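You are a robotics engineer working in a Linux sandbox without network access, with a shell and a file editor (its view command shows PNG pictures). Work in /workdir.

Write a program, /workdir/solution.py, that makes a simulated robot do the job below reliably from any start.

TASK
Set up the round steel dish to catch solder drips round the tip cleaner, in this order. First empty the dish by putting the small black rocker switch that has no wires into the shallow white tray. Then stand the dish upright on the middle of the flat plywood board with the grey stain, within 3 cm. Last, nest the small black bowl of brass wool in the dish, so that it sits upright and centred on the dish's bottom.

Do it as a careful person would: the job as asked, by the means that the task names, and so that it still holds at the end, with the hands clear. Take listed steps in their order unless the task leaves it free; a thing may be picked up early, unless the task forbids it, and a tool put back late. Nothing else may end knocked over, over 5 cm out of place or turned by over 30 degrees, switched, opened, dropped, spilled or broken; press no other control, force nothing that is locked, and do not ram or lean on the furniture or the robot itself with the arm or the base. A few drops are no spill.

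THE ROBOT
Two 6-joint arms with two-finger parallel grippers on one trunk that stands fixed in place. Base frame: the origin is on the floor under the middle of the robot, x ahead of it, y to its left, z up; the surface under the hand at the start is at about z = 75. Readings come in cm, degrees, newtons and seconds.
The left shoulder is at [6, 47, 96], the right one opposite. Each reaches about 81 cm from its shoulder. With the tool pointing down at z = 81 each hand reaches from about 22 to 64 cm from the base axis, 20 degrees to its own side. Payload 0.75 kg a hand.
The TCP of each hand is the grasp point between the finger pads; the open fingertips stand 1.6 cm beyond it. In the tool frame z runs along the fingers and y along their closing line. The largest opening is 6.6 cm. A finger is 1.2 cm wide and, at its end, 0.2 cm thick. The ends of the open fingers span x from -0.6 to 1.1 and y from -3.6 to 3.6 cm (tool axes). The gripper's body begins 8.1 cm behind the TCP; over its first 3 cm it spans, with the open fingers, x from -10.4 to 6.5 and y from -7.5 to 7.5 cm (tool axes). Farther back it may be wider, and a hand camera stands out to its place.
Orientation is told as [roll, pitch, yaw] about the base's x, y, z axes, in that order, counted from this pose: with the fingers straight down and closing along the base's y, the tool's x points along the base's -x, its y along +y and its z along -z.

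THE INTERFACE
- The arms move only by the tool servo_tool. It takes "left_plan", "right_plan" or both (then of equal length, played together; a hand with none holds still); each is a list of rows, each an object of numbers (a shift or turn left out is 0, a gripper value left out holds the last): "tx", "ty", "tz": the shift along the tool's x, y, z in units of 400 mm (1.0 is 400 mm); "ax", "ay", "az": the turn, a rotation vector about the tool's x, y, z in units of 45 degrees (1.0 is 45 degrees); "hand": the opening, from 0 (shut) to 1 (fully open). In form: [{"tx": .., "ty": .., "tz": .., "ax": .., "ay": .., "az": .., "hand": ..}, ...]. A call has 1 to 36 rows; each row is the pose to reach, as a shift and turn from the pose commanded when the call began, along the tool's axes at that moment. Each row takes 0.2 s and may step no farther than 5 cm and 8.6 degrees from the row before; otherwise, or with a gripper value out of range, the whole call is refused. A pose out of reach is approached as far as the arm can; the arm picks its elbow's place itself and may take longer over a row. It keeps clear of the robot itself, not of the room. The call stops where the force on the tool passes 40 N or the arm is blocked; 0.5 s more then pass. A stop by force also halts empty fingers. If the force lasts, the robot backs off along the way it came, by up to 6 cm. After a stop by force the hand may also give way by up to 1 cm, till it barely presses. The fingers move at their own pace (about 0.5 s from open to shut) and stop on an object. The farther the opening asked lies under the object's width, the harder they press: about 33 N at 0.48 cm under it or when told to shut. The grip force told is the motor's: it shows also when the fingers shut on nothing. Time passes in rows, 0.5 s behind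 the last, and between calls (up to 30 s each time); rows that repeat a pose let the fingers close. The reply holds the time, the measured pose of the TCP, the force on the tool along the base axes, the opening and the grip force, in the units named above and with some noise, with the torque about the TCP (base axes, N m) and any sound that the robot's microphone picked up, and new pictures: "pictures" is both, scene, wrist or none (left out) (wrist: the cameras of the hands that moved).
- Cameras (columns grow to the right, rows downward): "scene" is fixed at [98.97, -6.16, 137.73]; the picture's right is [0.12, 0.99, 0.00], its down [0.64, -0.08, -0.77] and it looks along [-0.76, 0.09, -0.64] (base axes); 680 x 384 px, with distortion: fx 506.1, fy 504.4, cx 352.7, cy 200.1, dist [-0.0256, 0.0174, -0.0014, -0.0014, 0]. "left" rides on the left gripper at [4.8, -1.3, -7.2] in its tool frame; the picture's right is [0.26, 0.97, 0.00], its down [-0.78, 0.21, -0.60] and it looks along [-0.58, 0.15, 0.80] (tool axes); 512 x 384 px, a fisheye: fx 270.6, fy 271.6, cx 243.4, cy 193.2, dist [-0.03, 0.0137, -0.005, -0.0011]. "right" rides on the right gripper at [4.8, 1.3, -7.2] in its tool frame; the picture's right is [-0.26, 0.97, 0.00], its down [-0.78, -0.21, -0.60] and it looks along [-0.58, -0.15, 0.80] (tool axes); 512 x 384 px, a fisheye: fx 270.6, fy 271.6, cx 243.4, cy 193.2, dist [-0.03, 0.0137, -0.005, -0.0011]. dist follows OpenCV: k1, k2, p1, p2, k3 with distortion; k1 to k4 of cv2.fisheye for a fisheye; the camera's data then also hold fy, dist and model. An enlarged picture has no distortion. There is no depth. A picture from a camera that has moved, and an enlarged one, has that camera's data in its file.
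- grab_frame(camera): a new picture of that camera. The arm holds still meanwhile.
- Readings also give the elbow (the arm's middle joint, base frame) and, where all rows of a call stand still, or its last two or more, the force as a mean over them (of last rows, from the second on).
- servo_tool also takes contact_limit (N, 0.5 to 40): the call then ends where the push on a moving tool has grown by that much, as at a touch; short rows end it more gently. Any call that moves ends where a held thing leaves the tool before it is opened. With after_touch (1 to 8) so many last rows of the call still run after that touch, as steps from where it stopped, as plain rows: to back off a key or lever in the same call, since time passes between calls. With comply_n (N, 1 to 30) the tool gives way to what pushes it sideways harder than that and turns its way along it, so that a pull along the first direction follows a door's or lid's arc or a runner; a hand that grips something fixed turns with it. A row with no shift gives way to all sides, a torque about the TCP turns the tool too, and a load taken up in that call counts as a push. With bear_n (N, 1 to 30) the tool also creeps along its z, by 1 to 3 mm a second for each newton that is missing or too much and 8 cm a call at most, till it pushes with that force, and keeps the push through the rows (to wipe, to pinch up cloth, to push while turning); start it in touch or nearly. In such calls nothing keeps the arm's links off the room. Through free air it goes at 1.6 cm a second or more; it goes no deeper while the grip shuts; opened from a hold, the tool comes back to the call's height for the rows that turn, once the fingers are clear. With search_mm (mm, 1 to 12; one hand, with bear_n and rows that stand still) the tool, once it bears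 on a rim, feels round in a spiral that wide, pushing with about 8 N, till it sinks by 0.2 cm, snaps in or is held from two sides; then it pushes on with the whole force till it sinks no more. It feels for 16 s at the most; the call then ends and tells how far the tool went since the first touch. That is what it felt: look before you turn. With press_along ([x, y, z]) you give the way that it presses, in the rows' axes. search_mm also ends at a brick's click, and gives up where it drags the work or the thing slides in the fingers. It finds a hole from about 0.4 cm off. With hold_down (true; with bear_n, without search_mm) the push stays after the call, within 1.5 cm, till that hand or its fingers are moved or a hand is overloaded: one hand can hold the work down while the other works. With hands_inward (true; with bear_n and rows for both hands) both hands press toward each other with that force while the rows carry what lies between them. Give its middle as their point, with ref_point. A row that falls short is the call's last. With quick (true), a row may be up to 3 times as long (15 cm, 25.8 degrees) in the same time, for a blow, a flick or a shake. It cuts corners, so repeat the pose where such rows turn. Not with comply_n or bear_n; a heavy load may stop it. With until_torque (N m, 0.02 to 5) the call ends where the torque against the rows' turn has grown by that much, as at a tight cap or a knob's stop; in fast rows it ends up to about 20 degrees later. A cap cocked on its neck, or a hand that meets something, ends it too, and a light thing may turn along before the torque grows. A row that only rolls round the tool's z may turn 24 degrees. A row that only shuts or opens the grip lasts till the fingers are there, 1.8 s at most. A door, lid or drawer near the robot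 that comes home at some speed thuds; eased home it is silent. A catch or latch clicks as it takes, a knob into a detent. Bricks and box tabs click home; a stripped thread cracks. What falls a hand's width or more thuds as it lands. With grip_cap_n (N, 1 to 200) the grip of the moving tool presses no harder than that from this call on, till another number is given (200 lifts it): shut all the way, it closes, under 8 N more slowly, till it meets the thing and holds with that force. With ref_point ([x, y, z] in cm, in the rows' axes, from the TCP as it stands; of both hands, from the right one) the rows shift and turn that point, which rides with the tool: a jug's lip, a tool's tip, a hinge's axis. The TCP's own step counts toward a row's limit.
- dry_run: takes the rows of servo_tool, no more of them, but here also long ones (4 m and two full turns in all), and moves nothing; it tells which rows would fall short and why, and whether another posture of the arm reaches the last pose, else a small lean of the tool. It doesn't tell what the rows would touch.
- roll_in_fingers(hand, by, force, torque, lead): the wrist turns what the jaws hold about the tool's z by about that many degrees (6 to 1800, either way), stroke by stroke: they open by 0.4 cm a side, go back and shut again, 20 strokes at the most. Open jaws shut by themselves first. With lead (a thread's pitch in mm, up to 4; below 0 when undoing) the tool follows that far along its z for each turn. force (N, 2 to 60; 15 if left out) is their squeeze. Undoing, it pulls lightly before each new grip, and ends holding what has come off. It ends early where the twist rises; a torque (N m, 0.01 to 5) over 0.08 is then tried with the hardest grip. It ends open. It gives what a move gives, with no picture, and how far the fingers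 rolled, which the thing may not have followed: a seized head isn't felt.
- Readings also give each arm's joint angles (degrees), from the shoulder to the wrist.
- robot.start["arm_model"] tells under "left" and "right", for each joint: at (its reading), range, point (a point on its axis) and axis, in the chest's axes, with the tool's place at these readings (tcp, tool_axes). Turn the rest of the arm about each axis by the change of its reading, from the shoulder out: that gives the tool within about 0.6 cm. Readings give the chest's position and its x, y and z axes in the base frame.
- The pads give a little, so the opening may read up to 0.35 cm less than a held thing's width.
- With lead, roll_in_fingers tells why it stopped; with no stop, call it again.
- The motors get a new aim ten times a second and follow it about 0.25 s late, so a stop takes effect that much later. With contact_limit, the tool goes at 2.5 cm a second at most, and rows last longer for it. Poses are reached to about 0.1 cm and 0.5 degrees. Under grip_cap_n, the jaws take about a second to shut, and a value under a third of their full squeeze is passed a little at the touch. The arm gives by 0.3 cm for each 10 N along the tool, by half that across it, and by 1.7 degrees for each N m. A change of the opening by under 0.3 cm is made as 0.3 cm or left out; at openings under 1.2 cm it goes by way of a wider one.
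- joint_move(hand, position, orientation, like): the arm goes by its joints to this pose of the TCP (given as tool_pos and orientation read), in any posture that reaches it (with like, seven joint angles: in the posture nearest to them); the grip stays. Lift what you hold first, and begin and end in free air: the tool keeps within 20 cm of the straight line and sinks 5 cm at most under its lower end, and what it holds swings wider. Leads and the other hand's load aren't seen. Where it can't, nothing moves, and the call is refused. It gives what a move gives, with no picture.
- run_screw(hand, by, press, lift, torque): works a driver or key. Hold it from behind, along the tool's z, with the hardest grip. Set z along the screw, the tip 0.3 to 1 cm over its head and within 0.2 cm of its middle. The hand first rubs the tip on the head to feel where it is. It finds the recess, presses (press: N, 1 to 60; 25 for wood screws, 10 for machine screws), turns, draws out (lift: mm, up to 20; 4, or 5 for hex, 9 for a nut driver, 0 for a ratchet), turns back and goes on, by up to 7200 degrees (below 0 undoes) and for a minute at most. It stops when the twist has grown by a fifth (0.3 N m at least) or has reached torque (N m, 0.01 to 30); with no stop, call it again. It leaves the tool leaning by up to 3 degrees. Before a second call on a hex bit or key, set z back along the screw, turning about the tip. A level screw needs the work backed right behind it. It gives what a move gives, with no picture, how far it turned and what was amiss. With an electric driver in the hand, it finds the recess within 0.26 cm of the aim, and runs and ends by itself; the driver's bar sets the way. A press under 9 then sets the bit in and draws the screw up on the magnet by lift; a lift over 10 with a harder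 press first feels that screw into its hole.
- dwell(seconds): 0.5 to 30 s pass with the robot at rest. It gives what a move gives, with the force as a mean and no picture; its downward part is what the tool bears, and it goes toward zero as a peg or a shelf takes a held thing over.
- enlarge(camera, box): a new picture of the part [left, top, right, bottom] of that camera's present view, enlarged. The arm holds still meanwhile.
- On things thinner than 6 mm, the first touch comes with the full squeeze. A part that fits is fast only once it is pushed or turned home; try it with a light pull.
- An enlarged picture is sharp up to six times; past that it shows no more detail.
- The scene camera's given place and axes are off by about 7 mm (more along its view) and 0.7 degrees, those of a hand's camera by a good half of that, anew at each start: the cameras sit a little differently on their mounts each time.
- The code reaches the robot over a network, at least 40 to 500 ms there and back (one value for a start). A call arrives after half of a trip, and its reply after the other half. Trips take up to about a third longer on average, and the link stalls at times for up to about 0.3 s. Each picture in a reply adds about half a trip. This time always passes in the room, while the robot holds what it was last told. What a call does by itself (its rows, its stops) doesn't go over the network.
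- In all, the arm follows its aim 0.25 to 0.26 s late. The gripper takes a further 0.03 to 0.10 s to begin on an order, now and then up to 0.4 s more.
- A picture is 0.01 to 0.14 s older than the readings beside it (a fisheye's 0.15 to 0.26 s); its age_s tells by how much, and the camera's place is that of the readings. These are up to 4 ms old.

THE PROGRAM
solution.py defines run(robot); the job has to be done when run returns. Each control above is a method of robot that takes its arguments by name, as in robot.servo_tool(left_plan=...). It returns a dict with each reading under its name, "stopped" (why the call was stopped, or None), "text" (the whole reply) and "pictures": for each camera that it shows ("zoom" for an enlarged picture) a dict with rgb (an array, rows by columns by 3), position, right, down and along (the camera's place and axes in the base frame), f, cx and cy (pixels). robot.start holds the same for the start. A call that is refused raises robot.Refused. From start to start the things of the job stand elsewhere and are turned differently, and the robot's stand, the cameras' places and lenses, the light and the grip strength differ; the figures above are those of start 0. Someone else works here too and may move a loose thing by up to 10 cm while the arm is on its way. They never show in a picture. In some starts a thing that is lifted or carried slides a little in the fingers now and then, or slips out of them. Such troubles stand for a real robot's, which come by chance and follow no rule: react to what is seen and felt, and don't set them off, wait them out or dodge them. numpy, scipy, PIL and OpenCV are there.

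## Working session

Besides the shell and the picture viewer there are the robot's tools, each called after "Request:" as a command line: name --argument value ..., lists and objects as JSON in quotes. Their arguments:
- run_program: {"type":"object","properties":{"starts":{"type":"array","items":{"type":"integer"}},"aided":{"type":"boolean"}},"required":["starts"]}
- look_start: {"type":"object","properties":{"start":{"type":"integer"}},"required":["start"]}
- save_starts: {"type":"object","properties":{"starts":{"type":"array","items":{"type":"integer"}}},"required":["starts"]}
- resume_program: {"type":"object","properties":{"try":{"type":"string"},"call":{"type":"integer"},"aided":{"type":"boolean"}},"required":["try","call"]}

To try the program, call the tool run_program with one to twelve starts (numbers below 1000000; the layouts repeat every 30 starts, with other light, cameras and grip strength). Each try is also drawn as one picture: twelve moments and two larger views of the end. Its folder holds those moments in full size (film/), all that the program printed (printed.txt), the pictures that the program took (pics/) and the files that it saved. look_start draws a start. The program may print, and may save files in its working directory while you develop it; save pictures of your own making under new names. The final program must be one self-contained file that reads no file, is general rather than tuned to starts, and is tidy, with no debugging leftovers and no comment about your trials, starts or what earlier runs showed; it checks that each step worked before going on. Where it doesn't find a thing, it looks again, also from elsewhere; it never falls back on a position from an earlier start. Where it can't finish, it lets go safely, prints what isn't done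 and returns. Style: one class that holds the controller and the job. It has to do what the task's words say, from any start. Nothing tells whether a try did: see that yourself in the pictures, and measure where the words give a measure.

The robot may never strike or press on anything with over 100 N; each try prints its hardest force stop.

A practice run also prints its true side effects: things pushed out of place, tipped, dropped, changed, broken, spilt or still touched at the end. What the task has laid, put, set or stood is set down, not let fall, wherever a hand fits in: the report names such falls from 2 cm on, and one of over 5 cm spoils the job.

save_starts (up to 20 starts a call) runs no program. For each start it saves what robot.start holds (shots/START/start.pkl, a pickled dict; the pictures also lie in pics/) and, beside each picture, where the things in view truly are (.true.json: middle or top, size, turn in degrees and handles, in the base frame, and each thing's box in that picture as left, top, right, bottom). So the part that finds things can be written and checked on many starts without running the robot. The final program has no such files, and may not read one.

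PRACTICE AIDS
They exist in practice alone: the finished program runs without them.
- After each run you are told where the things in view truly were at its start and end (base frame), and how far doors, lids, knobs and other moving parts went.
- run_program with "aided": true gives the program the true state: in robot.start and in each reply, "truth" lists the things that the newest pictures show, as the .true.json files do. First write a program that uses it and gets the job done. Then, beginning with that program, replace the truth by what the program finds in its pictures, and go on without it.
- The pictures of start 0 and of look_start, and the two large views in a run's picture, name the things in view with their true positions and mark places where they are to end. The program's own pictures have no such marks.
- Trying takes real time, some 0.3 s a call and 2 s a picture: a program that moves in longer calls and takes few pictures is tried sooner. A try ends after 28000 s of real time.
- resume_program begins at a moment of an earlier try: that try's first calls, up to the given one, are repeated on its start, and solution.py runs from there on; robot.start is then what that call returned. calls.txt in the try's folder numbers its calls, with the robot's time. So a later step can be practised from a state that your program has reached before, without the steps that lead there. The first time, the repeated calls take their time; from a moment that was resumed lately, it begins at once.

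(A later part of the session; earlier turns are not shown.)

```bash
cd /workdir && sed -n 420,830p solution.py
```

```text
        wood = (red > 60) & (green < 0.92 * red) & (blue < 0.8 * green)
        wood = wood if wood.mean() > 0.01 else red > 0
        level, tint = np.median(red[wood]), np.median(blue[wood] / red[wood])
        red, blue = red / level, blue / level
        grey, shade = blue - tint * red, np.log(red + blue + 0.2)
        view.looks = {"dark": -red, "grey": grey, "light": red - 2 * np.maximum(grey - 0.1, 0),
                      "brass": (red - blue) / (red + blue + 0.05) - np.log(blue + 0.03) / 2,
                      "detail": shade - cv2.GaussianBlur(shade, (0, 0), 4)}
        view.wood = ((grey < 0.15 * red) & (red > 0.3)).astype(np.float32)

        free = (picture["rgb"].max(axis=2) > 2).astype(np.uint8)
        free = cv2.morphologyEx(free, cv2.MORPH_CLOSE, np.ones((15, 15)))
        view.free = cv2.erode(free, np.ones((7, 7)), borderValue=0).astype(np.float32)
        return self.masked(view, self.robot_parts(camera))

    def masked(self, view, parts):
        """The view without the pixels that these convex point sets cover."""
        hidden = np.zeros(view.free.shape, np.uint8)
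        for part in parts:
            if (apply(np.linalg.inv(view.pose), part)[:, 2] > -3).all():
                pixels = np.clip(self.project(view, part), -3000, 3000).astype(np.int32)
                cv2.fillConvexPoly(hidden, cv2.convexHull(pixels), 1)
        free = view.free * (cv2.dilate(hidden, np.ones((7, 7))) == 0)
        return SimpleNamespace(**{**vars(view), "free": free})

    def camera_pose(self, view, error):
        """Where a view's camera is if its pose, or its arm's joints, are off by error."""
        if view.camera == "scene":
            return nudged(view.told, error)
        return self.correction(view.camera, view.angles, error) @ view.told @ self.mount[view.camera]

    @staticmethod
    def hand_parts(opening):
        """Convex point sets in the tool's frame: four for the fingers, then the body."""
        fingers = [np.add(FINGER_MIDDLE + end, [0, (opening - OPEN) / 2, 0]) * [1, side, 1]
                   for end in (FINGER_TIP, FINGER_ROOT) for side in (1, -1)]
        return [filled(part) for part in fingers + [CORNERS * half + middle for middle, half in BODY]]

    def robot_parts(self, camera):
        """Convex point sets that enclose what of the robot may block this camera."""
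        if camera in HANDS:
            return [apply(self.tool(camera), part) for part in self.hand_parts(self.opening(camera))[:4]]
        parts = []
        for hand in HANDS:
            tool = self.tool(hand)
            joints = self.forward(hand, self.angles(hand) + self.error[hand])[2][[1, 2, 4]]
            joints = np.vstack([joints, apply(tool, -12 * UP)])[:, None] + 3.5 * CORNERS
            parts += [apply(tool, part) for part in self.hand_parts(self.opening(hand))]
            parts += [np.vstack(link) for link in zip(joints, joints[1:])]
        return parts

    @staticmethod
    def project(view, points, pose=None):
        """The pixels at which these points show, with the camera at its own or at this pose."""
        pose = view.pose if pose is None else pose
        x, y, z = np.moveaxis((points - pose[:3, 3]) @ pose[:3, :3], -1, 0)
        k = view.dist
        if view.model == "fisheye":
            radius = np.hypot(x, y) + 1e-9
            angle = np.arctan2(radius, z)
            bent = np.polyval([k[3], k[2], k[1], k[0], 1], np.minimum(angle, 1.3) ** 2)
            a, b = x * angle * bent / radius, y * angle * bent / radius
        else:
            a, b = x / np.maximum(z, 1e-3), y / np.maximum(z, 1e-3)
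            if k is not None:
                r2 = a * a + b * b
                bent = 1 + r2 * (k[0] + r2 * (k[1] + r2 * k[4]))
                a, b = (a * bent + 2 * k[2] * a * b + k[3] * (r2 + 2 * a * a),
                        b * bent + 2 * k[3] * a * b + k[2] * (r2 + 2 * b * b))
        return np.stack([a, b], axis=-1) * view.focal + view.centre

    def look(self, camera):
        return self.make_view(camera, self.robot.grab_frame(camera=camera)["pictures"][camera])

    def zoom(self, centre, reach):
        """The scene camera's enlarged view of what lies within reach of centre."""
        angle = np.radians(np.arange(0, 360, 15))
        ring = centre + reach * np.c_[np.cos(angle), np.sin(angle), 0 * angle]
        whole = self.make_view("scene", self.robot.start["pictures"]["scene"])
        pixels, size = self.project(whole, np.vstack([ring, ring + 4 * UP])), whole.free.shape[::-1]
        low = np.clip(pixels.min(axis=0), 0, np.subtract(size, 40))
        high = np.clip(pixels.max(axis=0), low + 39, size)
        reply = self.robot.enlarge(camera="scene", box=[int(value) for value in (*low, *high)])
        return self.make_view("scene", reply["pictures"]["zoom"])

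    # ------------------------------------------------------- finding things

    @staticmethod
    def footprint(thing):
        """Points round a thing's outline, and the outward direction at each."""
        size = thing.size
        if len(size) == 1:
            angle = np.radians(np.arange(0, 360, 5))
            outward = np.c_[np.cos(angle), np.sin(angle), 0 * angle]
            return size[0] * outward, outward
        along = np.tile(np.linspace(-0.8, 0.8, 14), 4)[:, None]
        outward = np.repeat([[1.0, 0, 0], [0, 1, 0], [-1, 0, 0], [0, -1, 0]], 14, axis=0)
        return (outward + along * np.cross(UP, outward)) * [*size, 0], outward

    def body(self, name):
        """Points round a thing's top and underside."""
        thing, (points, outward) = THINGS[name], self.footprint(THINGS[name])
        return np.vstack([points + thing.top * UP, points - thing.taper * thing.top * outward])

    def shape(self, view, name, pose):
        """What to look for: from close by, and against the steel, the bowl shows by its mouth."""
        if name != "bowl":
            return THINGS[name]
        eye = apply(np.linalg.inv(pose), view.pose[:3, 3])
        close = np.linalg.norm(eye) < 23
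        if tilt(pose) > 12:
            return MOUTH if close and unit(eye)[2] > 0.5 else WIRE
        return MOUTH if close or "dish" in self.bearers(name, pose[:3, 3]) else THINGS[name]

    def outline(self, view, thing, pose):
        """The edge points of a thing that bound it in this view, and their tangents."""
        eye = apply(np.linalg.inv(pose), view.pose[:3, 3])
        if thing is WIRE:
            points, tangents, shown = self.wire(eye)
            return points[shown], tangents[shown]
        points, outward = self.footprint(thing)
        far = points + thing.top * UP
        near = points - thing.taper * (thing.top - thing.near) * outward + thing.near * UP
        if len(thing.size) == 2:
            facing = ((eye - points) * outward).sum(axis=1, keepdims=True) > 0
            return np.where(facing, near, far), np.cross(UP, outward)
        rings = np.vstack([far, near])
        pixels = self.project(view, apply(pose, rings)).astype(np.float32)
        hull = cv2.convexHull(pixels, clockwise=True, returnPoints=False)[:, 0]
        hull = np.r_[hull, hull[0]]
        run = np.r_[0, np.cumsum(np.linalg.norm(np.diff(rings[hull], axis=0), axis=1))]
        stops = np.linspace(0, run[-1], 72, endpoint=False)
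        points = np.column_stack([np.interp(stops, run, axis) for axis in rings[hull].T])
        return points, np.roll(points, -1, axis=0) - np.roll(points, 1, axis=0)

    def detect(self, view, name, centre, reach):
        """The standing pose within reach of centre whose outline the picture bears out best."""
        thing, cell = self.shape(view, name, frame(centre)), 0.2
        rim, count = int(np.linalg.norm(thing.size) / cell) + 2, 2 * int(reach / cell) + 1
        steps = cell * np.arange(-(count // 2) - rim, count // 2 + rim + 1)
        x, y = np.meshgrid(centre[0] + steps, centre[1] + steps, indexing="ij")
        layers = []
        for height in (thing.top, thing.near):
            pixels = self.project(view, np.dstack([x, y, 0 * x + centre[2] + height]))
            plan = cv2.GaussianBlur(sample(view.looks[thing.look], pixels), (0, 0), 1.0)
            slope = np.array(np.gradient(-plan)) * (cv2.dilate(plan, np.ones((5, 5))) > thing.level)
            if name == "tray":
                slope *= cv2.dilate(sample(view.wood, pixels), np.ones((13, 13)))
            free = cv2.erode(sample(view.free, pixels), np.ones((3, 3)))
            layers.append((slope * free / np.maximum(np.hypot(*slope), 0.25 * CONTRAST), free))
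        maps = []
        for angle in np.radians(np.arange(0, 360, 5)):
            c, s = np.float32(np.cos(angle)), np.float32(np.sin(angle))
            far, near = (np.array([c * slope[0] + s * slope[1], free]) for slope, free in layers)
            maps.append(np.where((view.pose[0, 3] - x) * c + (view.pose[1, 3] - y) * s > 0, near, far))

        points, outward = self.footprint(thing)
        best, known = (-1.0, frame(centre)), self.place.get(name, frame())
        x, y = x[rim:-rim, rim:-rim], y[rim:-rim, rim:-rim]
        allowed = (x > BENCH_X[0]) & (x < BENCH_X[1]) if len(thing.size) == 2 else 1
        for turn in range(-90, 90, 5) if len(thing.size) == 2 else [0]:
            yaw = turn + np.degrees(np.arctan2(known[1, 0], known[0, 0]))
            cells = np.rint(apply(frame(turn=yaw * UP), points) / cell).astype(int) + rim
            ways = np.rint((np.degrees(np.arctan2(outward[:, 1], outward[:, 0])) + yaw) / 5).astype(int)
            total = sum(maps[way % 72][:, i:i + count, j:j + count] for (i, j, _), way in zip(cells, ways))
            score = total[0] / (np.maximum(total[1], 0.4 * len(points)) + 0.1 * len(points)) * 1.1
            score = score * allowed - (name in self.place) * abs(turn) / 900
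            if score.max() > best[0]:
                spot = score.argmax()
                best = (score.max(), frame([x.flat[spot], y.flat[spot], centre[2]], yaw * UP))
        return best

    def wire(self, eyes):
        """The bowl's edges and their tangents, and which show from these places in its frame."""
        thing, (ring, outward) = THINGS["bowl"], self.footprint(THINGS["bowl"])
        ring, outward, top = ring[::2], outward[::2], thing.top * UP
        facing = ((eyes - ring) * outward).sum(axis=-1) > 0
        grazing = facing != np.roll(facing, 1, axis=-1)
        between = (ring + np.roll(ring, 1, axis=0)) / 2
        points = [ring, ring + top] + [between + share * top for share in (0.2, 0.4, 0.6, 0.8)]
        tangents = [np.cross(UP, outward)] * 2 + [UP + 0 * ring] * 4
        shown = [facing | (eyes[..., 2] < 0), facing | (eyes[..., 2] > thing.top)] + [grazing] * 4
        return np.vstack(points), np.vstack(tangents), np.concatenate(shown, axis=-1)

    def detect_fallen(self, view, centre, reach):
        """Poses of the bowl within reach of centre, at any tilt, with the likeliest first."""
        steps = np.arange(-reach, reach + 0.1, 0.35)
        spots = centre + np.stack(np.meshgrid(steps, steps, 0), axis=-1).reshape(-1, 3)
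        spots = spots[(spots[:, 0] > BENCH_X[0]) & (spots[:, 0] < BENCH_X[1])]
        spots[:, 2] = self.floor("bowl", spots)
        dark = cv2.GaussianBlur(view.looks["dark"], (0, 0), 2) > -0.7
        core = self.project(view, spots[:, None] + 2.2 * UP + 0.6 * CORNERS)
        spots = spots[nearest(dark * view.free, core).mean(axis=1) > 0.7]
        down, right = np.gradient(cv2.GaussianBlur(view.looks["detail"], (0, 0), 1.3))
        slope = right + 1j * down
        slope = slope ** 2 / (np.abs(slope) ** 2 + (0.1 * CONTRAST) ** 2) * view.free
        options, inside = [], 0.8 * self.body("bowl")[::6] + 0.3 * UP
        for tip, yaw in FALLEN if len(spots) else []:
            pose = self.resting("bowl", frame(turn=yaw * UP) @ frame(turn=(0, tip, 0)))
            eyes = apply(np.linalg.inv(pose), view.pose[:3, 3] - spots[:, None])
            points, tangents, shown = self.wire(eyes)
            spot, edge = np.nonzero(shown)
            pixels, ahead = (self.project(view, apply(pose, line)[edge] + spots[spot])
                             for line in (points, points + 0.01 * tangents))
            along = (ahead - pixels) @ [1, 1j]
            score = np.bincount(spot, -(nearest(slope, pixels) * along.conj() ** 2).real / np.abs(along))
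            score /= np.bincount(spot, np.abs(along))
            covered = self.project(view, apply(pose, inside) + spots[:, None])
            score *= nearest(dark, covered).mean(axis=1) ** 2
            options.append((score.max(), frame(spots[score.argmax()]) @ pose))
        return [pose for _, pose in sorted(options, key=lambda option: -option[0])]

    def right_way_round(self, view, pose):
        """Whether the bowl's wool or smooth bottom shows as this pose has it; None if neither does."""
        eye = unit(apply(np.linalg.inv(pose), view.pose[:3, 3]) - MOUTH.top / 2 * UP)
        points = filled(0.6 * self.footprint(MOUTH)[0][::9]) + (eye[2] > 0) * (MOUTH.top - 0.3) * UP
        pixels = self.project(view, apply(pose, points))[None]
        free = sample(view.free, pixels) > 0.99
        if abs(eye[2]) < 0.3 or free.mean() < 0.3:
            return None
        rough, grey = (sample(view.looks[look], pixels)[free] for look in ("detail", "grey"))
        if eye[2] > 0:
            return bool(np.median(np.abs(rough)) > 0.05 and np.median(grey) < 0.08)
        return bool(np.percentile(np.abs(rough), 80) < 0.075)

    def stained(self, view, pose):
        """Whether the board's grey stain shows where this pose has its middle."""
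        thing, greys = THINGS["board"], []
        for share in (0.15, 0.8):
            pixels = self.project(view, apply(pose, share * self.footprint(thing)[0] + thing.top * UP))
            greys.append(np.median(nearest(view.looks["grey"] * view.free, pixels)))
        return greys[0] - greys[1] > 0.04

    def trace(self, view, look, pose, points, tangents, width):
        """The picture's edges within width (cm) of these outline points."""
        places = apply(pose, points)
        pixels = self.project(view, places)
        along = self.project(view, apply(pose, points + 0.01 * tangents)) - pixels
        across = along[:, ::-1] * [-1, 1] / np.linalg.norm(along, axis=1, keepdims=True)
        scale = view.focal[0] / np.linalg.norm(places.mean(axis=0) - view.pose[:3, 3])
        width = max(width * scale, 1.5)
        steps = np.arange(-width - 2, width + 2.01, 0.25)
        lines = pixels[:, None] + steps[:, None] * across[:, None]
        profile = sample(view.looks[look], lines)
        free = sample(view.free, lines) > 0.99
        fall = (profile[:, :-10] - profile[:, 10:]) * (free[:, :-10] & free[:, 10:])
        steps, fall = steps[5:-5], np.abs(fall) if look == "detail" else fall
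        peak = (np.minimum(fall, 4 * CONTRAST) + 0.1 * fall) * np.exp(-0.5 * (steps / width) ** 2)
        close = np.abs(steps - steps[peak.argmax(axis=1), None]) <= 2
        strength = (fall * close).max(axis=1)
        weight = np.maximum(fall * close - 0.6 * strength[:, None], 0) + 1e-9
        edges = pixels + across * (weight @ steps / weight.sum(axis=1))[:, None]
        seen = free[:, len(steps) // 2 - 3:len(steps) // 2 + 14].all(axis=1)
        found = seen & (strength > 0.35 * CONTRAST)
        if look == "grey":  # a missing edge tells nothing against the pale floor
            seen &= found | (nearest(view.looks[look], pixels + scale * across) < 2 * CONTRAST)
        return SimpleNamespace(view=view, points=points[found], edges=edges[found], across=across[found],
                               seen=seen.mean(), share=1 / len(points), noise=0.3 + 0.015 * scale)

    def misfit(self, trace, pose, camera=None):
        """How far a trace's edges lie from the outline at pose, in units of their noise."""
        pixels = self.project(trace.view, apply(pose, trace.points), camera)
        return ((pixels - trace.edges) * trace.across).sum(axis=1) / trace.noise

    def fit(self, view, look, outline, guess, doubt, widths, pivot=None, slack=2.0):
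        """Fit an outline to the view's edges; doubt tells how far guess may be off about pivot.

        The result tells what share of the outline is seen, and what share of that supports the fit.
        """
        pivot = frame(guess[:3, 3]) if pivot is None else pivot
        change, offset = np.zeros(6), np.linalg.inv(pivot) @ guess

        def moved(change):
            return pivot @ frame(change[:3], change[3:]) @ offset

        def residuals(change):
            edge = self.misfit(trace, moved(change))
            return np.r_[np.sign(edge) * np.sqrt(np.log1p(edge ** 2)), 2 * change / doubt]

        for width in widths:
            trace = self.trace(view, look, moved(change), *outline(moved(change)), width)
            change = least_squares(residuals, change, method="lm", x_scale=doubt, ftol=1e-4).x
        pose = moved(change)
        support = (np.abs(self.misfit(trace, pose)) < slack).sum() * trace.share / max(trace.seen, 0.4)
        return SimpleNamespace(pose=pose, trace=trace, seen=trace.seen, support=support)

    def fit_thing(self, view, name, guess, doubt, widths=(0.6, 0.3, 0.15), pivot=None):
        """Fit a thing's outline near guess; a bowl that is the wrong way round has no support."""
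        thing = self.shape(view, name, guess)
        found = self.fit(view, thing.look, lambda pose: self.outline(view, thing, pose),
                         guess, np.array(doubt, float), widths, pivot, THINGS[name].slack)
        if name == "bowl" and self.right_way_round(view, found.pose) is False:
            found.support = 0.0
        return found

    def fit_mount(self, view):
        """Find how a hand's camera sits on its mount from the outline of the open fingers."""
        points, tangents = [], []
        for side in (1, -1):
            for start, end, count in FINGER_EDGES:
                line = np.linspace(start, end, count) + [0, (self.opening(view.camera) - OPEN) / 2, 0]
                points.append(line * [1, side, 1])
                tangents.append(np.gradient(line, axis=0) * [side, 1, side])
        to_camera = np.linalg.inv(view.pose) @ self.tool(view.camera)
        points, tangents = apply(to_camera, np.vstack(points)), np.vstack(tangents) @ to_camera[:3, :3].T
        bare = SimpleNamespace(**{**vars(view), "pose": np.eye(4), "free": np.ones_like(view.free)})

        along = self.project(bare, points + 0.01 * tangents) - self.project(bare, points)
        across = 3 * along[:, ::-1] * [-1, 1] / np.linalg.norm(along, axis=1, keepdims=True)
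        shifts = np.stack(np.meshgrid(*[np.linspace(-1, 1, 21)] * 3), axis=-1).reshape(-1, 1, 3)
        pixels, light = self.project(bare, points + shifts), np.log(0.07 - view.looks["dark"])
        score = (sample(light, pixels + across) - sample(light, pixels - across)).mean(axis=1)
        found = self.fit(bare, "dark", lambda _: (points, tangents), frame(shifts[score.argmax(), 0]),
                         np.full(6, 0.4), widths=(0.3, 0.15, 0.1))
        if found.support > 0.6:
            self.mount[view.camera] = self.mount[view.camera] @ np.linalg.inv(found.pose)
            view.pose = self.camera_pose(view, self.error[view.camera])

    def calibrate(self, traces):
        """Adjust the joints' zeros, the scene camera and the things' places till all traces agree."""
        views = {id(trace.view): trace.view for group in traces.values() for trace in group}
        doubt = np.r_[JOINT_DOUBT, JOINT_DOUBT, SCENE_DOUBT, np.tile([5.0, 5.0, 20.0], len(traces))]

        def unpack(values):
            poses = {name: nudged(self.place[name], np.r_[x, y, 0, 0, 0, yaw])
                     for name, (x, y, yaw) in zip(traces, values[18:].reshape(-1, 3))}
            return dict(zip(self.error, values[:18].reshape(3, 6))), poses

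        def residuals(values):
            errors, poses = unpack(values)
            eyes = {key: self.camera_pose(view, errors[view.camera]) for key, view in views.items()}
            edges = [self.misfit(trace, poses[name], eyes[id(trace.view)])
                     for name, group in traces.items() for trace in group]
            return np.r_[np.concatenate(edges) / 3, values / doubt]

        values = np.zeros(len(doubt))
        for loss, scale in (("soft_l1", 4.0), ("cauchy", 1.0)):
            values = least_squares(residuals, values, loss=loss, f_scale=scale, x_scale=doubt,
                                   ftol=1e-3, max_nfev=20).x
        self.error, self.place = unpack(values)

    # ------------------------------------------------------------ the bench

    def outside(self, name, points):
        """How far these points lie outside a thing's outline, and how far above its top."""
        thing, local = THINGS[name], apply(np.linalg.inv(self.place[name]), points)
        flat = np.abs(local[..., :2]) if len(thing.size) == 2 else np.hypot(local[..., :1], local[..., 1:2])
        return (flat - thing.size).max(axis=-1), local[..., 2] - thing.top

    def larger(self, name):
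        """The things found so far that this one could stand on or in."""
        return [other for other in list(THINGS)[:list(THINGS).index(name)] if other in self.place]

    def bearers(self, name, point, margin=0.0):
        """The things that would be under or round a thing set down at point."""
        return [other for other in self.larger(name) if self.outside(other, point)[0] < margin]

    def floor(self, name, points):
        """The heights at which a thing set down at these points would stand."""
        floors = [(self.outside(other, points)[0] < 0) * (self.place[other][2, 3] + THINGS[other].floor)
                  for other in self.larger(name)]
        return np.max(floors, axis=0, initial=TABLE)

    def standing(self, name, point):
        """The pose of a thing set down upright at point."""
        return frame([point[0], point[1], self.floor(name, point)])

    def resting(self, name, turned):
        """The pose of a thing that is turned so and rests on the level with its middle over the origin."""
        points = apply(turned, self.body(name))
        return frame(-np.r_[points.mean(axis=0)[:2], points[:, 2].min()]) @ turned

    def middle(self, name):
        return apply(self.place[name], 0.6 * THINGS[name].top * UP)

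    def in_way(self, name):
        """The things that stay behind when this one is lifted."""
        return [other for other in self.place if other != name
                and not (name == "dish" and name in self.bearers(other, self.middle(other)))]

    def gap(self, name, points):
        """The least room between these points and the table or the walls of the other things."""
        gaps = [points[:, 2].min() - TABLE + 0.3]
        for other in self.in_way(name):
            thing, (aside, above) = THINGS[other], self.outside(other, points)
            if thing.floor < thing.top:
                aside = np.abs(aside + 0.1 - thing.taper * np.minimum(above, 0)) - 0.1
            gaps.append(np.maximum(aside, above).min())
        return min(gaps)

    def rise(self, name, points):
        """How far these points have to rise to pass clear over the table and the other things."""
        rise = TABLE + 2.4 - points[:, 2].min()
        for other in self.in_way(name):
            aside, above = self.outside(other, points)
            rise = np.max(1.1 - above[aside < 1.2], initial=rise)
        return rise

    def free_place(self, name, near):
        """The standing pose closest to near on a clear stretch of the table."""
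        points = np.stack(np.meshgrid(np.arange(36, 56), np.arange(-20, 21), TABLE), axis=-1).reshape(-1, 3)
        room = np.min([self.outside(other, points)[0] for other in self.in_way(name)], axis=0)
        cost = np.linalg.norm(points - near, axis=1) + 20 * np.maximum(THINGS[name].size[0] + 3 - room, 0)
        return self.standing(name, points[cost.argmin()])

    def search(self, view, name, centre, reach, doubt, leeway=2.0):
        """The best fit of a thing within reach of centre in one view, or None.

        A poor or partly hidden fit counts only within leeway of the thing's last place.
        """
        score, pose = self.detect(view, name, self.standing(name, centre)[:3, 3], reach)
```

```bash
cd /workdir && sed -n 830,1220p solution.py
```

```text
        score, pose = self.detect(view, name, self.standing(name, centre)[:3, 3], reach)
        if score < 0.4:
            return None
        sight = view.pose[:3, 3] - apply(pose, THINGS[name].top * UP)
        pose[:3, 3] += sight * (self.standing(name, pose[:3, 3])[2, 3] - pose[2, 3]) / sight[2]
        found = self.fit_thing(view, name, pose, doubt)
        if found.support < 0.9 and name == "switch":
            lying = [pose @ frame(UP, yaw * UP) @ frame(turn=(0, 82, 0)) @ frame(-1.3 * UP)
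                     for yaw in range(0, 360, 45)]
            fits = [self.fit_thing(view, name, guess, (1, 1, 0.3, 5, 5, 25)) for guess in lying]
            found = max([found] + fits, key=lambda fit: fit.support - 0.05 * (fit is not found))
        elif found.support < 0.7 and name == "dish":
            tilted = self.fit_thing(view, name, pose, (2, 2, 1, 15, 15, 10), (1.2, 0.6, 0.3, 0.15))
            if 6 < tilt(tilted.pose) < 28 and tilted.support > found.support + 0.15:
                found = tilted
        if name in self.place and np.linalg.norm((found.pose - self.place[name])[:2, 3]) < leeway:
            return found if found.support > 0.62 and found.seen > 0.42 else None
        if name == "board" and reach >= WIDE and not self.stained(view, found.pose):
            return None
        return found if found.support > THINGS[name].proof and found.seen > 0.58 else None

    def note(self, name, pose, exact=True):
        """Keep a thing's place if it is exact or new; a thing that has moved undoes its steps."""
        last = self.place.get(name, frame())
        if tilt(pose) < 5:
            pose = nudged(pose, np.r_[0, 0, 0, np.degrees(np.cross(pose[:3, 2], UP))])
        middle, tipped = 0.6 * THINGS[name].top * UP, abs(tilt(pose) - tilt(last)) > 8
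        moved = np.linalg.norm(apply(pose - last, middle)) > 1.2 or (tipped and name != "switch")
        if moved:
            self.done -= {step for step, target in STEPS.items() if name in (step, target)}
        if moved or exact:
            self.place[name] = pose

    def see(self, view, name, reach=12.0, centre=None):
        """Note a thing's place from one view: True if found, False if gone, None if hidden."""
        view = self.masked(view, [apply(self.tool(hand) @ np.linalg.inv(grasp), self.body(held))
                                  for hand, (held, grasp) in self.held.items()])
        last = self.place.get(name, frame(BENCH))
        close = np.linalg.norm(view.pose[:3, 3] - last[:3, 3]) < 30
        height = 0.5 if close and name in ("dish", "bowl") else 0.02
        lean = 4 if tilt(last) > 1 else 0.05
        there = self.fit_thing(view, name, last, (0.5, 0.5, height, lean, lean, 4))
        found = there if there.support > 0.62 and there.seen > 0.28 else None
        for area in ((last[:3, 3], 4.0), (last[:3, 3] if centre is None else centre, reach)):
            found = found or self.search(view, name, *area, (2, 2, height, 0.05, 0.05, 10))
        if not found:
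            return False if there.seen > 0.28 and there.support < 0.4 else None
        self.note(name, found.pose, close)
        return True

    def see_fallen(self, views, centre, reach):
        """Note the bowl's pose, at any tilt, that these views bear out together. False if none."""
        best = (0.2, None)
        for view in views:
            upright = [self.search(view, "bowl", *area, (2, 2, 0.3, 0.05, 0.05, 10))
                       for area in ((centre, reach), (self.place["dish"][:3, 3], 3.0))]
            guesses = self.detect_fallen(view, centre, reach)[:8]
            for guess in guesses + [found.pose for found in upright if found]:
                for pose in (guess, guess @ FLIP):
                    if not any(self.right_way_round(other, pose) for other in views):
                        continue
                    pose = self.fit_thing(view, "bowl", pose, (1, 1, 0.6, 8, 8, 8), (0.4, 0.2, 0.15)).pose
                    fits = [self.fit_thing(each, "bowl", pose, (0.4, 0.4, 0.4, 1, 1, 1)) for each in views]
                    score = sum((fit.support - 0.55) * fit.seen for fit in fits)
                    best = max(best, (score, pose), key=lambda option: option[0])
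        if best[1] is not None:
            self.note("bowl", best[1])
        return best[1] is not None

    def survey(self, name, centre, reach):
        """Look for a thing round centre from the nearer hand, then from the other. True if found."""
        views = []
        for hand in sorted(HANDS, key=lambda hand: -SIDE[hand] * centre[1]):
            views.append(self.look_at(hand, centre))
            if name != "bowl" and self.see(views[-1], name, reach, centre):
                return True
        self.park(hand)
        return name == "bowl" and self.see_fallen(views + [self.zoom(centre, reach + 3)], centre, reach)

    def find(self, name, thorough=False):
        """Look for a thing near its last place, then from elsewhere and all over the bench."""
        last = self.place.get(name, frame(BENCH))[:3, 3]
        if not thorough and self.see(self.zoom(last, 13 + THINGS[name].size[0]), name):
            return
        areas = [(last, 12.0)] + [(quarter, WIDE) for quarter in QUARTERS]
        if any(self.survey(name, *area) for area in areas):
            return
        if not self.see(self.zoom(BENCH, 36), name, 32.0, BENCH):
            raise RuntimeError(f"I can't find the {name}")

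    @staticmethod
    def agreeing(fits):
        """Of these fits of one thing, the group that bears each other out best."""
        groups = [[other for other in fits
                   if np.linalg.norm(difference(other.pose, fit.pose) * [1, 1, 0, 0, 0, 0.3]) < 6]
                  for fit in fits]
        return max(groups, default=[],
                   key=lambda group: sum((fit.support - 0.5) * fit.seen for fit in group))

    def get_bearings(self):
        """Find the things, and calibrate the cameras and the arms on them."""
        sightings, unsearched = {name: [] for name in THINGS if name != "switch"}, cycle(QUARTERS)

        def record(view, doubt):
            for name, fits in sightings.items():
                found = fits and self.search(view, name, self.place[name][:3, 3], 6, doubt, leeway=6)
                if not found and len(self.agreeing(fits)) < 2:
                    found = self.search(view, name, BENCH, 32, doubt)
                if found:
                    fits.append(found)
                    pose = self.agreeing(fits)[0].pose
                    yaw = np.degrees(np.arctan2(pose[1, 0], pose[0, 0]))
                    self.place[name] = self.standing(name, pose[:3, 3]) @ frame(turn=yaw * UP)

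        for hand in HANDS:
            self.grip(hand, OPEN)
            self.park(hand)
        record(self.zoom(BENCH, 36), (2, 2, 0.3, 1, 1, 10))
        for hand in HANDS:
            for name, short, roll in STATIONS[hand]:
                point = self.place[name][:3, 3] if name in self.place else next(unsearched)
                view = self.look_at(hand, point, short, roll)
                self.fit_mount(view)
                record(view, (2, 2, 2, 4, 4, 10))
        if not self.place:
            raise RuntimeError("I can't see the things on the bench")
        self.calibrate({name: [fit.trace for fit in self.agreeing(sightings[name])] for name in self.place})
        self.park("right")
        for name in sightings:
            if name not in self.place:
                self.find(name)
        self.place["switch"] = self.standing("switch", self.place["dish"][:3, 3])

    # ------------------------------------------------------ picking, placing

    def grasps(self, name):
        """Ways to hold a thing, each as its cost and the tool's pose in the thing's frame.

        The dish is held by its wall, all else across its width, and a fallen bowl also by its ends.
        """
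        def pinches(wall, leans, cost=0.0):
            return [(cost + (lean / 20) ** 2, wall @ pointing((0, 0, 0), side, lean) @ frame(-PADS))
                    for lean in leans for side in (90, -90)]

        leans, tipped, grasps = range(0, 49, 4), tilt(self.stance(name)), []
        if name == "dish":
            return pinches(frame([5.2, 0, 2.9], (0, 11, 0)), leans)
        for lean in leans:
            for tips, cost in [(0.6, 0.0)] if name == "switch" else [(0.9, 0.0), (1.2, 0.4), (1.5, 1.2)]:
                height = tips + np.cos(np.radians(lean)) + 0.6 * np.sin(np.radians(lean))
                grasps.append(((lean / 22) ** 2 + cost, pointing(height * UP, 0, lean) @ frame(-PADS)))
        if tipped > 100:
            grasps = [(cost + 4, FLIP @ grasp) for cost, grasp in grasps]
        if tipped > 30:
            grasps += pinches(frame([2.0, 0, 1.4], (0, 90, 0)), [0], 2.0)
        return grasps

    def stance(self, name):
        """The frame that a thing is grasped in: the switch is taken from above even if it lies."""
        return self.standing(name, self.middle(name)) if name == "switch" else self.place[name]

    def best_pose(self, hand, name, stance, grasp, across=UP):
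        """The least cost and the tool's pose for this grasp, turned round the thing's axis.

        The fingers should close square to across, and a loaded hand shouldn't turn right round.
        """
        points, best = np.vstack(self.hand_parts(GRIPS[name].opening)), (np.inf, None)
        poses = [stance @ frame(turn=yaw * UP) @ grasp for yaw in range(0, 360, 12)]
        closing = self.tool(hand)[:3, 1] * (hand in self.held)
        costs = [max(self.strain(hand, pose), self.strain(hand, pose @ frame(-APPROACH[0] * UP)) / 2)
                 + 30 * (pose[:2, 1] @ across[:2]) ** 2 + 3 * min(pose[:3, 1] @ closing, 0) ** 2
                 for pose in poses]
        for index in np.argsort(costs):
            if costs[index] < best[0]:
                room = self.gap(name, apply(poses[index], points))
                cost = costs[index] + 20 * max(0.5 - room, 0) ** 2
                best = min(best, (cost, poses[index]), key=lambda option: option[0])
        return best

    def setting(self, hand, name, place, grasp):
        """The least cost and the tool's pose to let go of a thing at place."""
        angles, axis, options = LET_GO[turns(grasp)], unit(np.cross(UP, grasp[:3, 2])), []
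        for angle in angles:
            tipped = self.resting(name, frame(turn=angle * axis))
            cost, pose = self.best_pose(hand, name, place, tipped @ grasp)
            options.append((cost + (angle - angles[0]) / 10, pose))
        return min(options, key=lambda option: option[0])

    def destination(self, hand, name, grasp, halfway):
        """The cost and the tool's pose for the thing's goal, or for halfway if it needs a new grasp."""
        if turns(grasp):
            return self.setting(hand, name, halfway, grasp)
        best = self.setting(hand, name, self.standing(name, self.place[STEPS[name]][:3, 3]), grasp)
        helps = np.linalg.norm((halfway - self.place[name])[:2, 3]) > 5 or tilt(self.stance(name)) > 6
        if best[0] > DETOUR and helps:
            cost, pose = self.setting(hand, name, halfway, grasp)
            best = min(best, (cost + DETOUR, pose), key=lambda option: option[0])
        return best

    def plan(self, name):
        """The hand and the grasp that suit both the thing's place and its goal best."""
        stance, halfway, options = self.stance(name), self.free_place(name, BETWEEN), []
        across = self.place[name][:3, 2] if name == "switch" else UP
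        for hand in HANDS:
            for cost, grasp in self.grasps(name):
                taking, pose = self.best_pose(hand, name, stance, grasp, across)
                if taking < HOPELESS:
                    cost += taking + self.destination(hand, name, grasp, halfway)[0]
                    options.append((cost, hand, np.linalg.inv(stance) @ pose))
        cost, hand, grasp = min(options, key=lambda option: option[0], default=(np.inf, None, None))
        if cost > 2 * HOPELESS:
            raise RuntimeError(f"neither hand can take the {name} to the {STEPS[name]}")
        return hand, grasp

    def check(self, hand, name):
        """Look at a thing from the hand, and note if it is where it belongs. Answers as see does."""
        view, target = self.look(hand), STEPS[name]
        for other in self.bearers(name, self.middle(name), 2.0):
            self.see(view, other, 4.0)
        seen = self.see(view, name)
        if name == "switch":
            placed = self.outside(target, self.middle(name))[0] < -0.9
        else:
            off = np.linalg.norm((self.place[name] - self.place[target])[:2, 3])
            placed = off < CENTRED[name] and tilt(self.place[name]) < 6
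        if seen and placed and name not in self.dropped:
            self.done.add(name)
        return seen

    def pick(self, name):
        """Close in on a thing, looking at each stage, and grip it. Returns the hand if it holds."""
        hand, grasp = self.plan(name)
        self.park(OTHER[hand])
        self.withdraw(hand)
        for back in APPROACH:
            stance = self.stance(name)
            goal = stance @ grasp @ frame(-back * UP)
            arrived = self.move(hand, goal, 2.5 if back > 5 else 0.5)
            arrived = arrived and (back > 5 or self.trim(hand, goal, 0.3 if back else 0.2))
            seen = self.check(hand, name)
            shift = np.linalg.norm(difference(self.stance(name), stance)[:5] * [1, 1, 1, 0.1, 0.1])
            lost = not seen if back and not turns(grasp) else seen is False
            if not arrived or lost or name in self.done or shift > (2.0 if back > 3 else 0.5):
                self.withdraw(hand)
                return None
            if back > 5:
                self.grip(hand, GRIPS[name].opening)
        self.held[hand] = name, np.linalg.inv(self.stance(name)) @ self.tool(hand)
        self.dropped.discard(name)
        self.grip(hand, 0, GRIPS[name].force)
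        return hand if self.holds(hand) else None

    def holds(self, hand):
        """Whether the fingers still hold their thing; if not, they let go and draw back."""
        name, grasp = self.held[hand]
        low, high = GRIPS[name].held
        if low < self.opening(hand) < high and "left the tool" not in str(self.reading["stopped"]):
            return True
        lost = (self.tool(hand) @ np.linalg.inv(grasp))[:3, 3]
        self.place[name] = self.standing(name, lost)
        if lost[2] > self.place[name][2, 3] + 3.5:
            self.dropped.add(name)
        self.release(hand)
        return False

    def measure_hold(self, hand, view):
        """Find how the held dish or bowl now sits; it can slide on the pads and turn between them."""
        name, grasp = self.held[hand]
        if name == "switch" or turns(grasp):
            return
        tool, doubt = self.tool(hand), (0.6, 0.2, 0.6, 5 if name == "dish" else 2, 10, 3)
        pads, pose = tool @ frame(PADS), tool @ np.linalg.inv(grasp)
        best = self.fit_thing(view, name, pose, doubt, pivot=pads)
        for turn, slide in product((0, 14, -14), (0, 0.9, 1.8)):
            if best.support < 0.85:
                guess = pads @ frame(slide * UP, (0, turn, 0)) @ np.linalg.inv(pads) @ pose
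                found = self.fit_thing(view, name, guess, doubt, (1.0, 0.5, 0.3, 0.15), pads)
                best = found if found.support > best.support + 0.1 else best
        if best.support > 0.55:
            self.held[hand] = name, np.linalg.inv(best.pose) @ tool

    def carry(self, hand, goal):
        """Take the held thing to above goal, low but clear of all. False if it is lost."""
        name, grasp = self.held[hand]
        load = apply(np.linalg.inv(grasp), self.body(name))
        points = np.vstack(self.hand_parts(self.opening(hand)) + [load])
        poses = np.array(self.line(hand, goal, 1.2))
        needed = np.array([pose[2, 3] + self.rise(name, apply(pose, points)) for pose in poses])
        apart = np.linalg.norm(poses[:, None, :2, 3] - poses[:, :2, 3], axis=2)
        poses[:, 2, 3] = (needed - np.maximum(apart - 1.5, 0)).max(axis=1)
        if poses[0, 2, 3] > self.tool(hand)[2, 3] + 0.4:
            self.move(hand, poses[0], 0.6)
        if self.holds(hand) and len(poses) > 2:
            self.follow(hand, poses)
        return hand in self.held and self.holds(hand)

    def touch_down(self, hand, goal):
        """Lower the held thing in short steps till it bears, and take the push off again.

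        False if it is lost or stays too high.
        """
        self.move(hand, frame(0.7 * UP) @ goal, 0.5)
        offset = difference(self.aim[hand], self.led(hand, self.angles(hand), self.way[hand]))
        unloaded, heights = max(self.reading[hand + "_ft_force"][2], DRAG), [np.inf, np.inf]
        while self.holds(hand):
            heights.append(self.tool(hand)[2, 3] - goal[2, 3])
            bears = self.reading[hand + "_ft_force"][2] > unloaded + 3 or heights[-3] - heights[-1] < 0.12
            if bears or not -0.05 < heights[-1] < 2.0:
                self.send(hand, [nudged(self.led(hand, self.angles(hand), self.way[hand]), offset)] * 2)
                return heights[-1] < 1.5
            self.follow(hand, [frame(max(heights[-1] - 0.4, -0.2) * UP) @ goal] * 2)
        return False

    def release(self, hand):
        """Let go, and open the fingers wide only when they are clear."""
        name, _ = self.held.pop(hand)
        self.grip(hand, min(GRIPS[name].opening + 0.8, OPEN))
        self.withdraw(hand)
        self.grip(hand, OPEN)

    def put(self, hand, aside=False):
        """Set the held thing down at its goal, or on a free place if that can't be done."""
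        name, grasp = self.held[hand]
        start, target, goal = self.place[name][:3, 3], STEPS[name], self.tool(hand)
        for attempt in range(10):
            if not self.carry(hand, goal):
                return
            view = self.look(hand)
            self.measure_hold(hand, view)
            grasp, earlier = self.held[hand][1], list(STEPS)[:list(STEPS).index(name)]
            if not aside and not (attempt and self.see(view, target, 4.0)):
                centre = self.place[target][:3, 3]
                aside = self.see(self.zoom(centre, 13 + THINGS[target].size[0]), target) is False
            aside = aside or attempt > 6 or not self.done.issuperset(earlier)
            if aside:
                goal = self.setting(hand, name, self.free_place(name, start), grasp)[1]
            else:
                goal = self.destination(hand, name, grasp, self.free_place(name, BETWEEN))[1]
            tool = self.tool(hand)
            if np.linalg.norm(difference(goal, tool) * [1, 1, 0, 0.2, 0.2, 0.05]) > 1.5 and attempt < 9:
                continue
            self.trim(hand, frame((tool - goal)[2, 3] * UP) @ goal, 0.6)
            if self.holds(hand) and self.touch_down(hand, goal):
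                break
            if hand not in self.held:
                return
        self.place[name] = self.standing(name, (self.tool(hand) @ np.linalg.inv(grasp))[:3, 3])
        self.release(hand)
        self.check(hand, name)

    # -------------------------------------------------------------- the job

    def work(self):
        """Take the first step that isn't done, till a last look round finds all of them done."""
        self.get_bearings()
        name = None
        for _ in range(20):
            last, name = name, next((name for name in STEPS if name not in self.done), None)
            if name is None:
                for hand in HANDS:
                    self.park(hand)
                for name in THINGS:
                    self.find(name)
                if self.done == set(STEPS):
                    return
            else:
                self.find(STEPS[name])
                self.find(name, thorough=name == last)
                hand = self.pick(name)
                if hand:
                    self.put(hand)
        raise RuntimeError("too many tries")

    def run(self):
        """Do the job as far as it can be done, clear the hands away and report."""
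        try:
            self.work()
        except (RuntimeError, ValueError, self.robot.Refused) as trouble:
            print("Stopped:", trouble)
            for hand in list(self.held):
                self.put(hand, aside=True)
        for hand in HANDS:
            self.park(hand)
        for name, target in STEPS.items():
            print(f"{name} to {target}:", "done" if name in self.done else "NOT done")


def run(robot):
    DripCatcher(robot).run()
```

View /workdir/runs/044_start307/film.png

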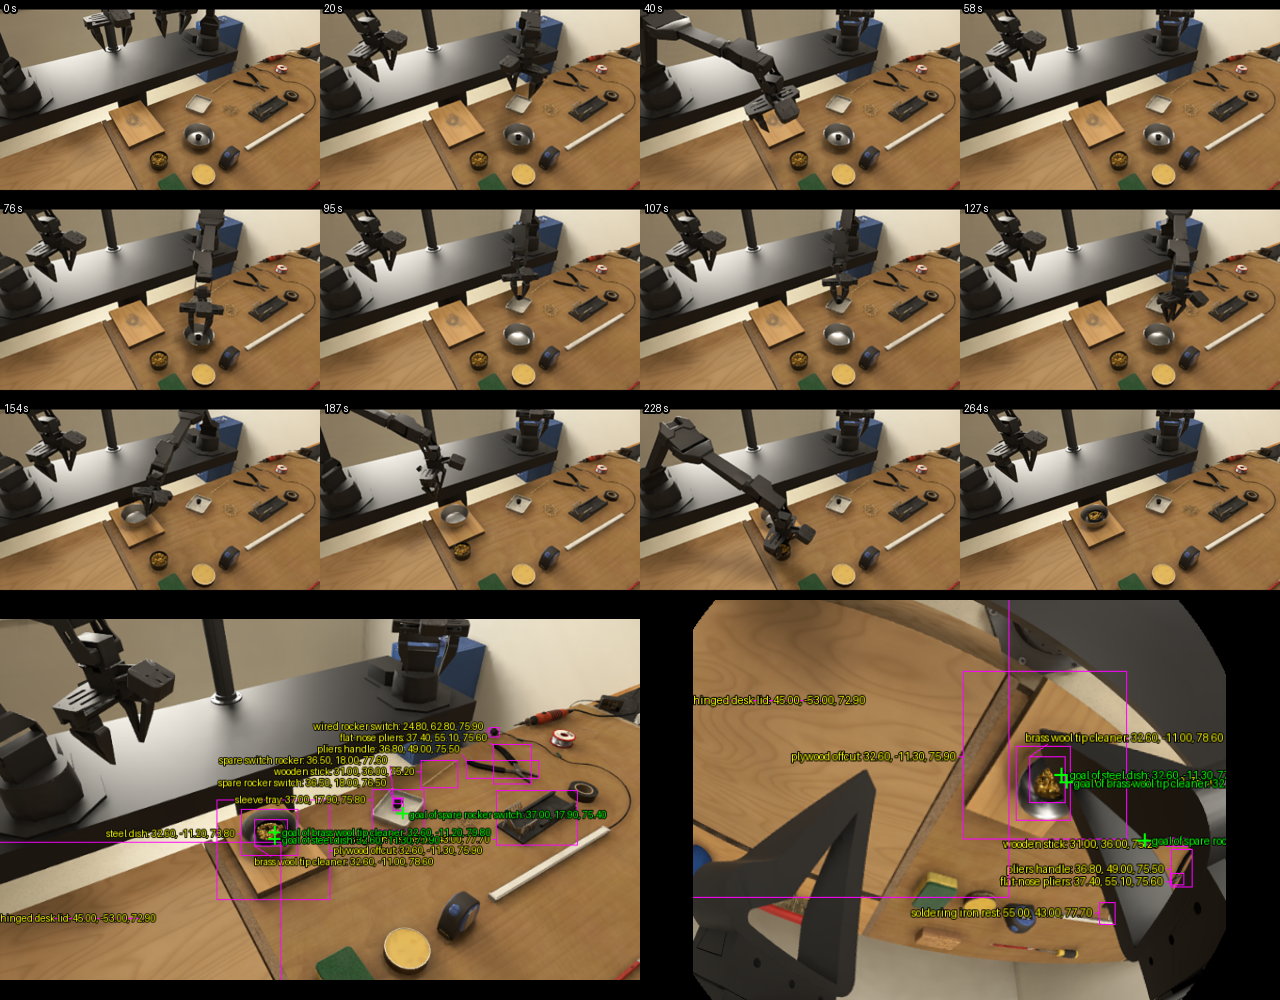

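View /workdir/runs/044_start305/film.png

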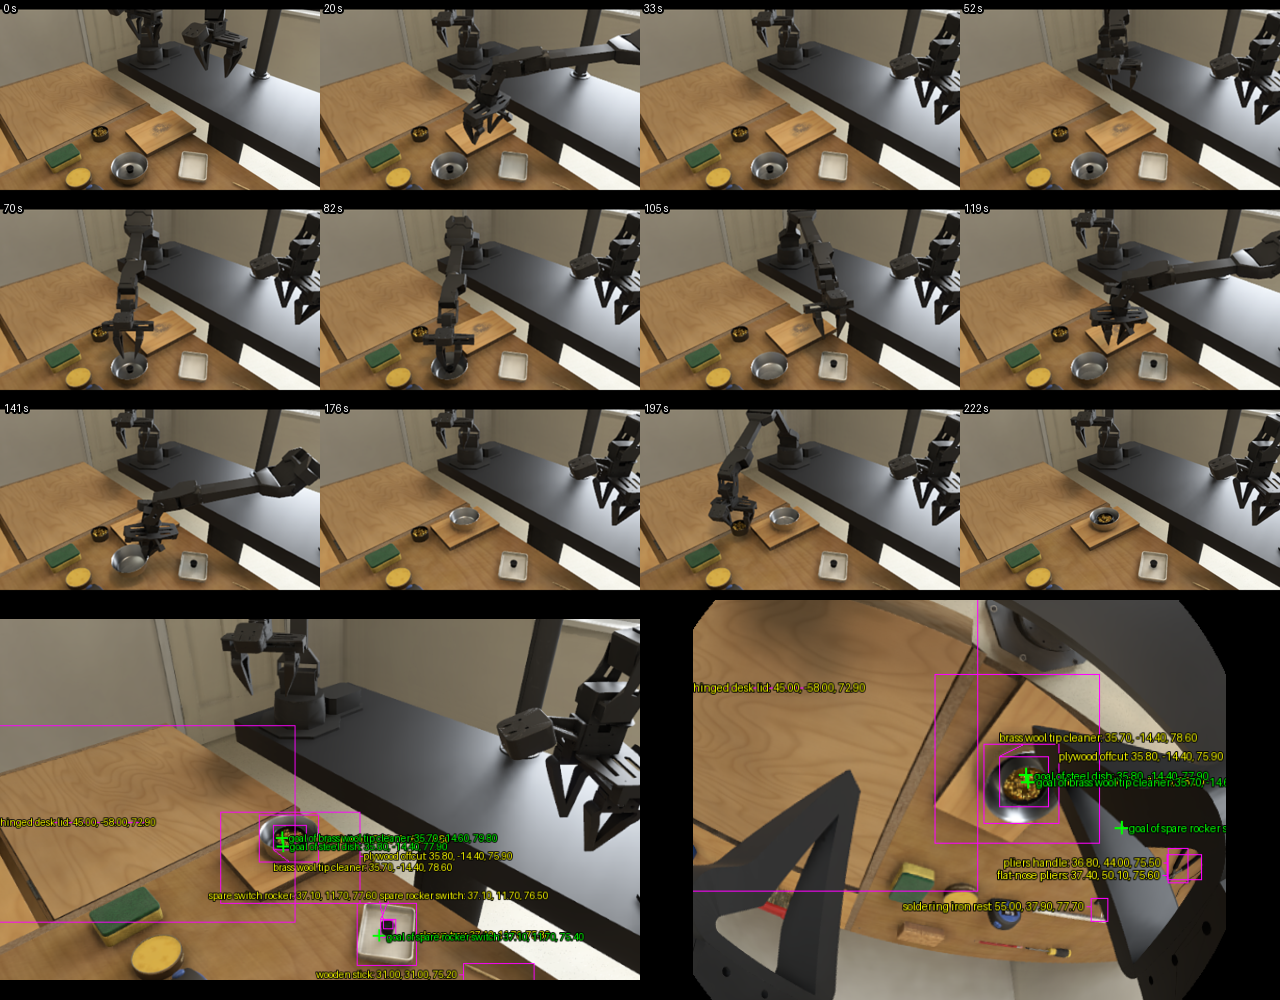

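```bash
cd /workdir && head -c 1500 runs/044_start307/calls.txt; echo; ls runs/044_start307 runs/044_start307/pics | head -100; cat tools/sh2.py
```

```text
1 1.0 s servo_tool
2 4.5 s servo_tool
3 5.5 s servo_tool
4 8.8 s servo_tool
5 8.9 s enlarge
6 12.3 s servo_tool
7 12.4 s grab_frame
8 16.3 s servo_tool
9 16.4 s grab_frame
10 20.4 s servo_tool
11 20.5 s grab_frame
12 23.7 s servo_tool
13 23.8 s grab_frame
14 27.5 s servo_tool
15 27.7 s grab_frame
16 33.5 s servo_tool
17 36.1 s servo_tool
18 36.3 s grab_frame
19 40.3 s servo_tool
20 40.4 s grab_frame
21 45.7 s servo_tool
22 45.9 s grab_frame
23 48.9 s servo_tool
24 49.0 s grab_frame
25 52.8 s servo_tool
26 52.9 s grab_frame
27 58.4 s servo_tool
28 58.5 s enlarge
29 58.8 s enlarge
30 64.6 s servo_tool
31 64.7 s grab_frame
32 66.1 s servo_tool
33 70.4 s servo_tool
34 70.5 s grab_frame
35 72.9 s servo_tool
36 74.0 s servo_tool
37 75.0 s servo_tool
38 76.1 s servo_tool
39 77.1 s servo_tool
40 78.2 s servo_tool
41 79.2 s servo_tool
42 79.3 s grab_frame
43 81.9 s servo_tool
44 82.9 s servo_tool
45 83.1 s grab_frame
46 85.0 s servo_tool
47 88.5 s servo_tool
48 88.6 s grab_frame
49 88.8 s enlarge
50 95.3 s servo_tool
51 95.4 s grab_frame
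52 96.5 s servo_tool
53 97.6 s servo_tool
54 98.6 s servo_tool
55 99.6 s servo_tool
56 100.7 s servo_tool
57 101.7 s servo_tool
58 103.7 s servo_tool
59 104.8 s servo_tool
60 105.8 s servo_tool
61 106.9 s servo_tool
62 109.1 s servo_tool
63 113.3 s servo_tool
64 115.4 s servo_tool
65 115.5 s grab_frame
66 115.8 s enlarge
67 116.0 s enlarge
68 119.8 s servo_tool
69 119.9 s grab_frame
70 121.2 s servo_tool
71 125.7 s servo_tool
72 126.8 s servo_tool
73 
runs/044_start307:
calls.txt
film
film.png
pics
printed.txt
solution.py

runs/044_start307/pics:
000_left.json
000_left.png
000_right.json
000_right.png
000_scene.json
000_scene.png
006_zoom.json
006_zoom.png
009_left.json
009_left.png
011_left.json
011_left.png
014_left.json
014_left.png
016_left.json
016_left.png
019_left.json
019_left.png
023_right.json
023_right.png
026_right.json
026_right.png
029_right.json
029_right.png
031_right.json
031_right.png
034_right.json
034_right.png
037_zoom.json
037_zoom.png
038_zoom.json
038_zoom.png
041_left.json
041_left.png
045_left.json
045_left.png
054_left.json
054_left.png
058_left.json
058_left.png
062_left.json
062_left.png
063_zoom.json
063_zoom.png
066_left.json
066_left.png
083_left.json
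083_left.png
084_zoom.json
084_zoom.png
085_zoom.json
085_zoom.png
088_left.json
088_left.png
093_left.json
093_left.png
095_left.json
095_left.png
097_left.json
097_left.png
101_left.json
101_left.png
102_zoom.json
102_zoom.png
106_left.json
106_left.png
107_zoom.json
107_zoom.png
122_left.json
122_left.png
123_zoom.json
123_zoom.png
124_zoom.json
124_zoom.png
128_right.json
128_right.png
131_right.json
131_right.png
133_zoom.json
133_zoom.png
136_right.json
136_right.png
138_right.json
138_right.png
142_left.json
142_left.png
144_zoom.json
144_zoom.png
147_right.json
147_right.png
151_right.json
import sys, json, numpy as np
from PIL import Image, ImageDraw
d=sys.argv[1]; names=sys.argv[3:]; W,H=400,300; n=4
S=Image.new('RGB',(W*n,H*((len(names)+n-1)//n)))
for i,k in enumerate(names):
    im=Image.open(f'{d}/pics/{k}.png').convert('RGB'); im.thumbnail((W,H))
    j=json.load(open(f'{d}/pics/{k}.json'))
    ImageDraw.Draw(im).text((4,4),k+' '+str(j['position']),fill=(255,255,0))
    S.paste(im,((i%n)*W,(i//n)*H))
    print(k,j['position'],j['right'])
S.save(sys.argv[2])
```

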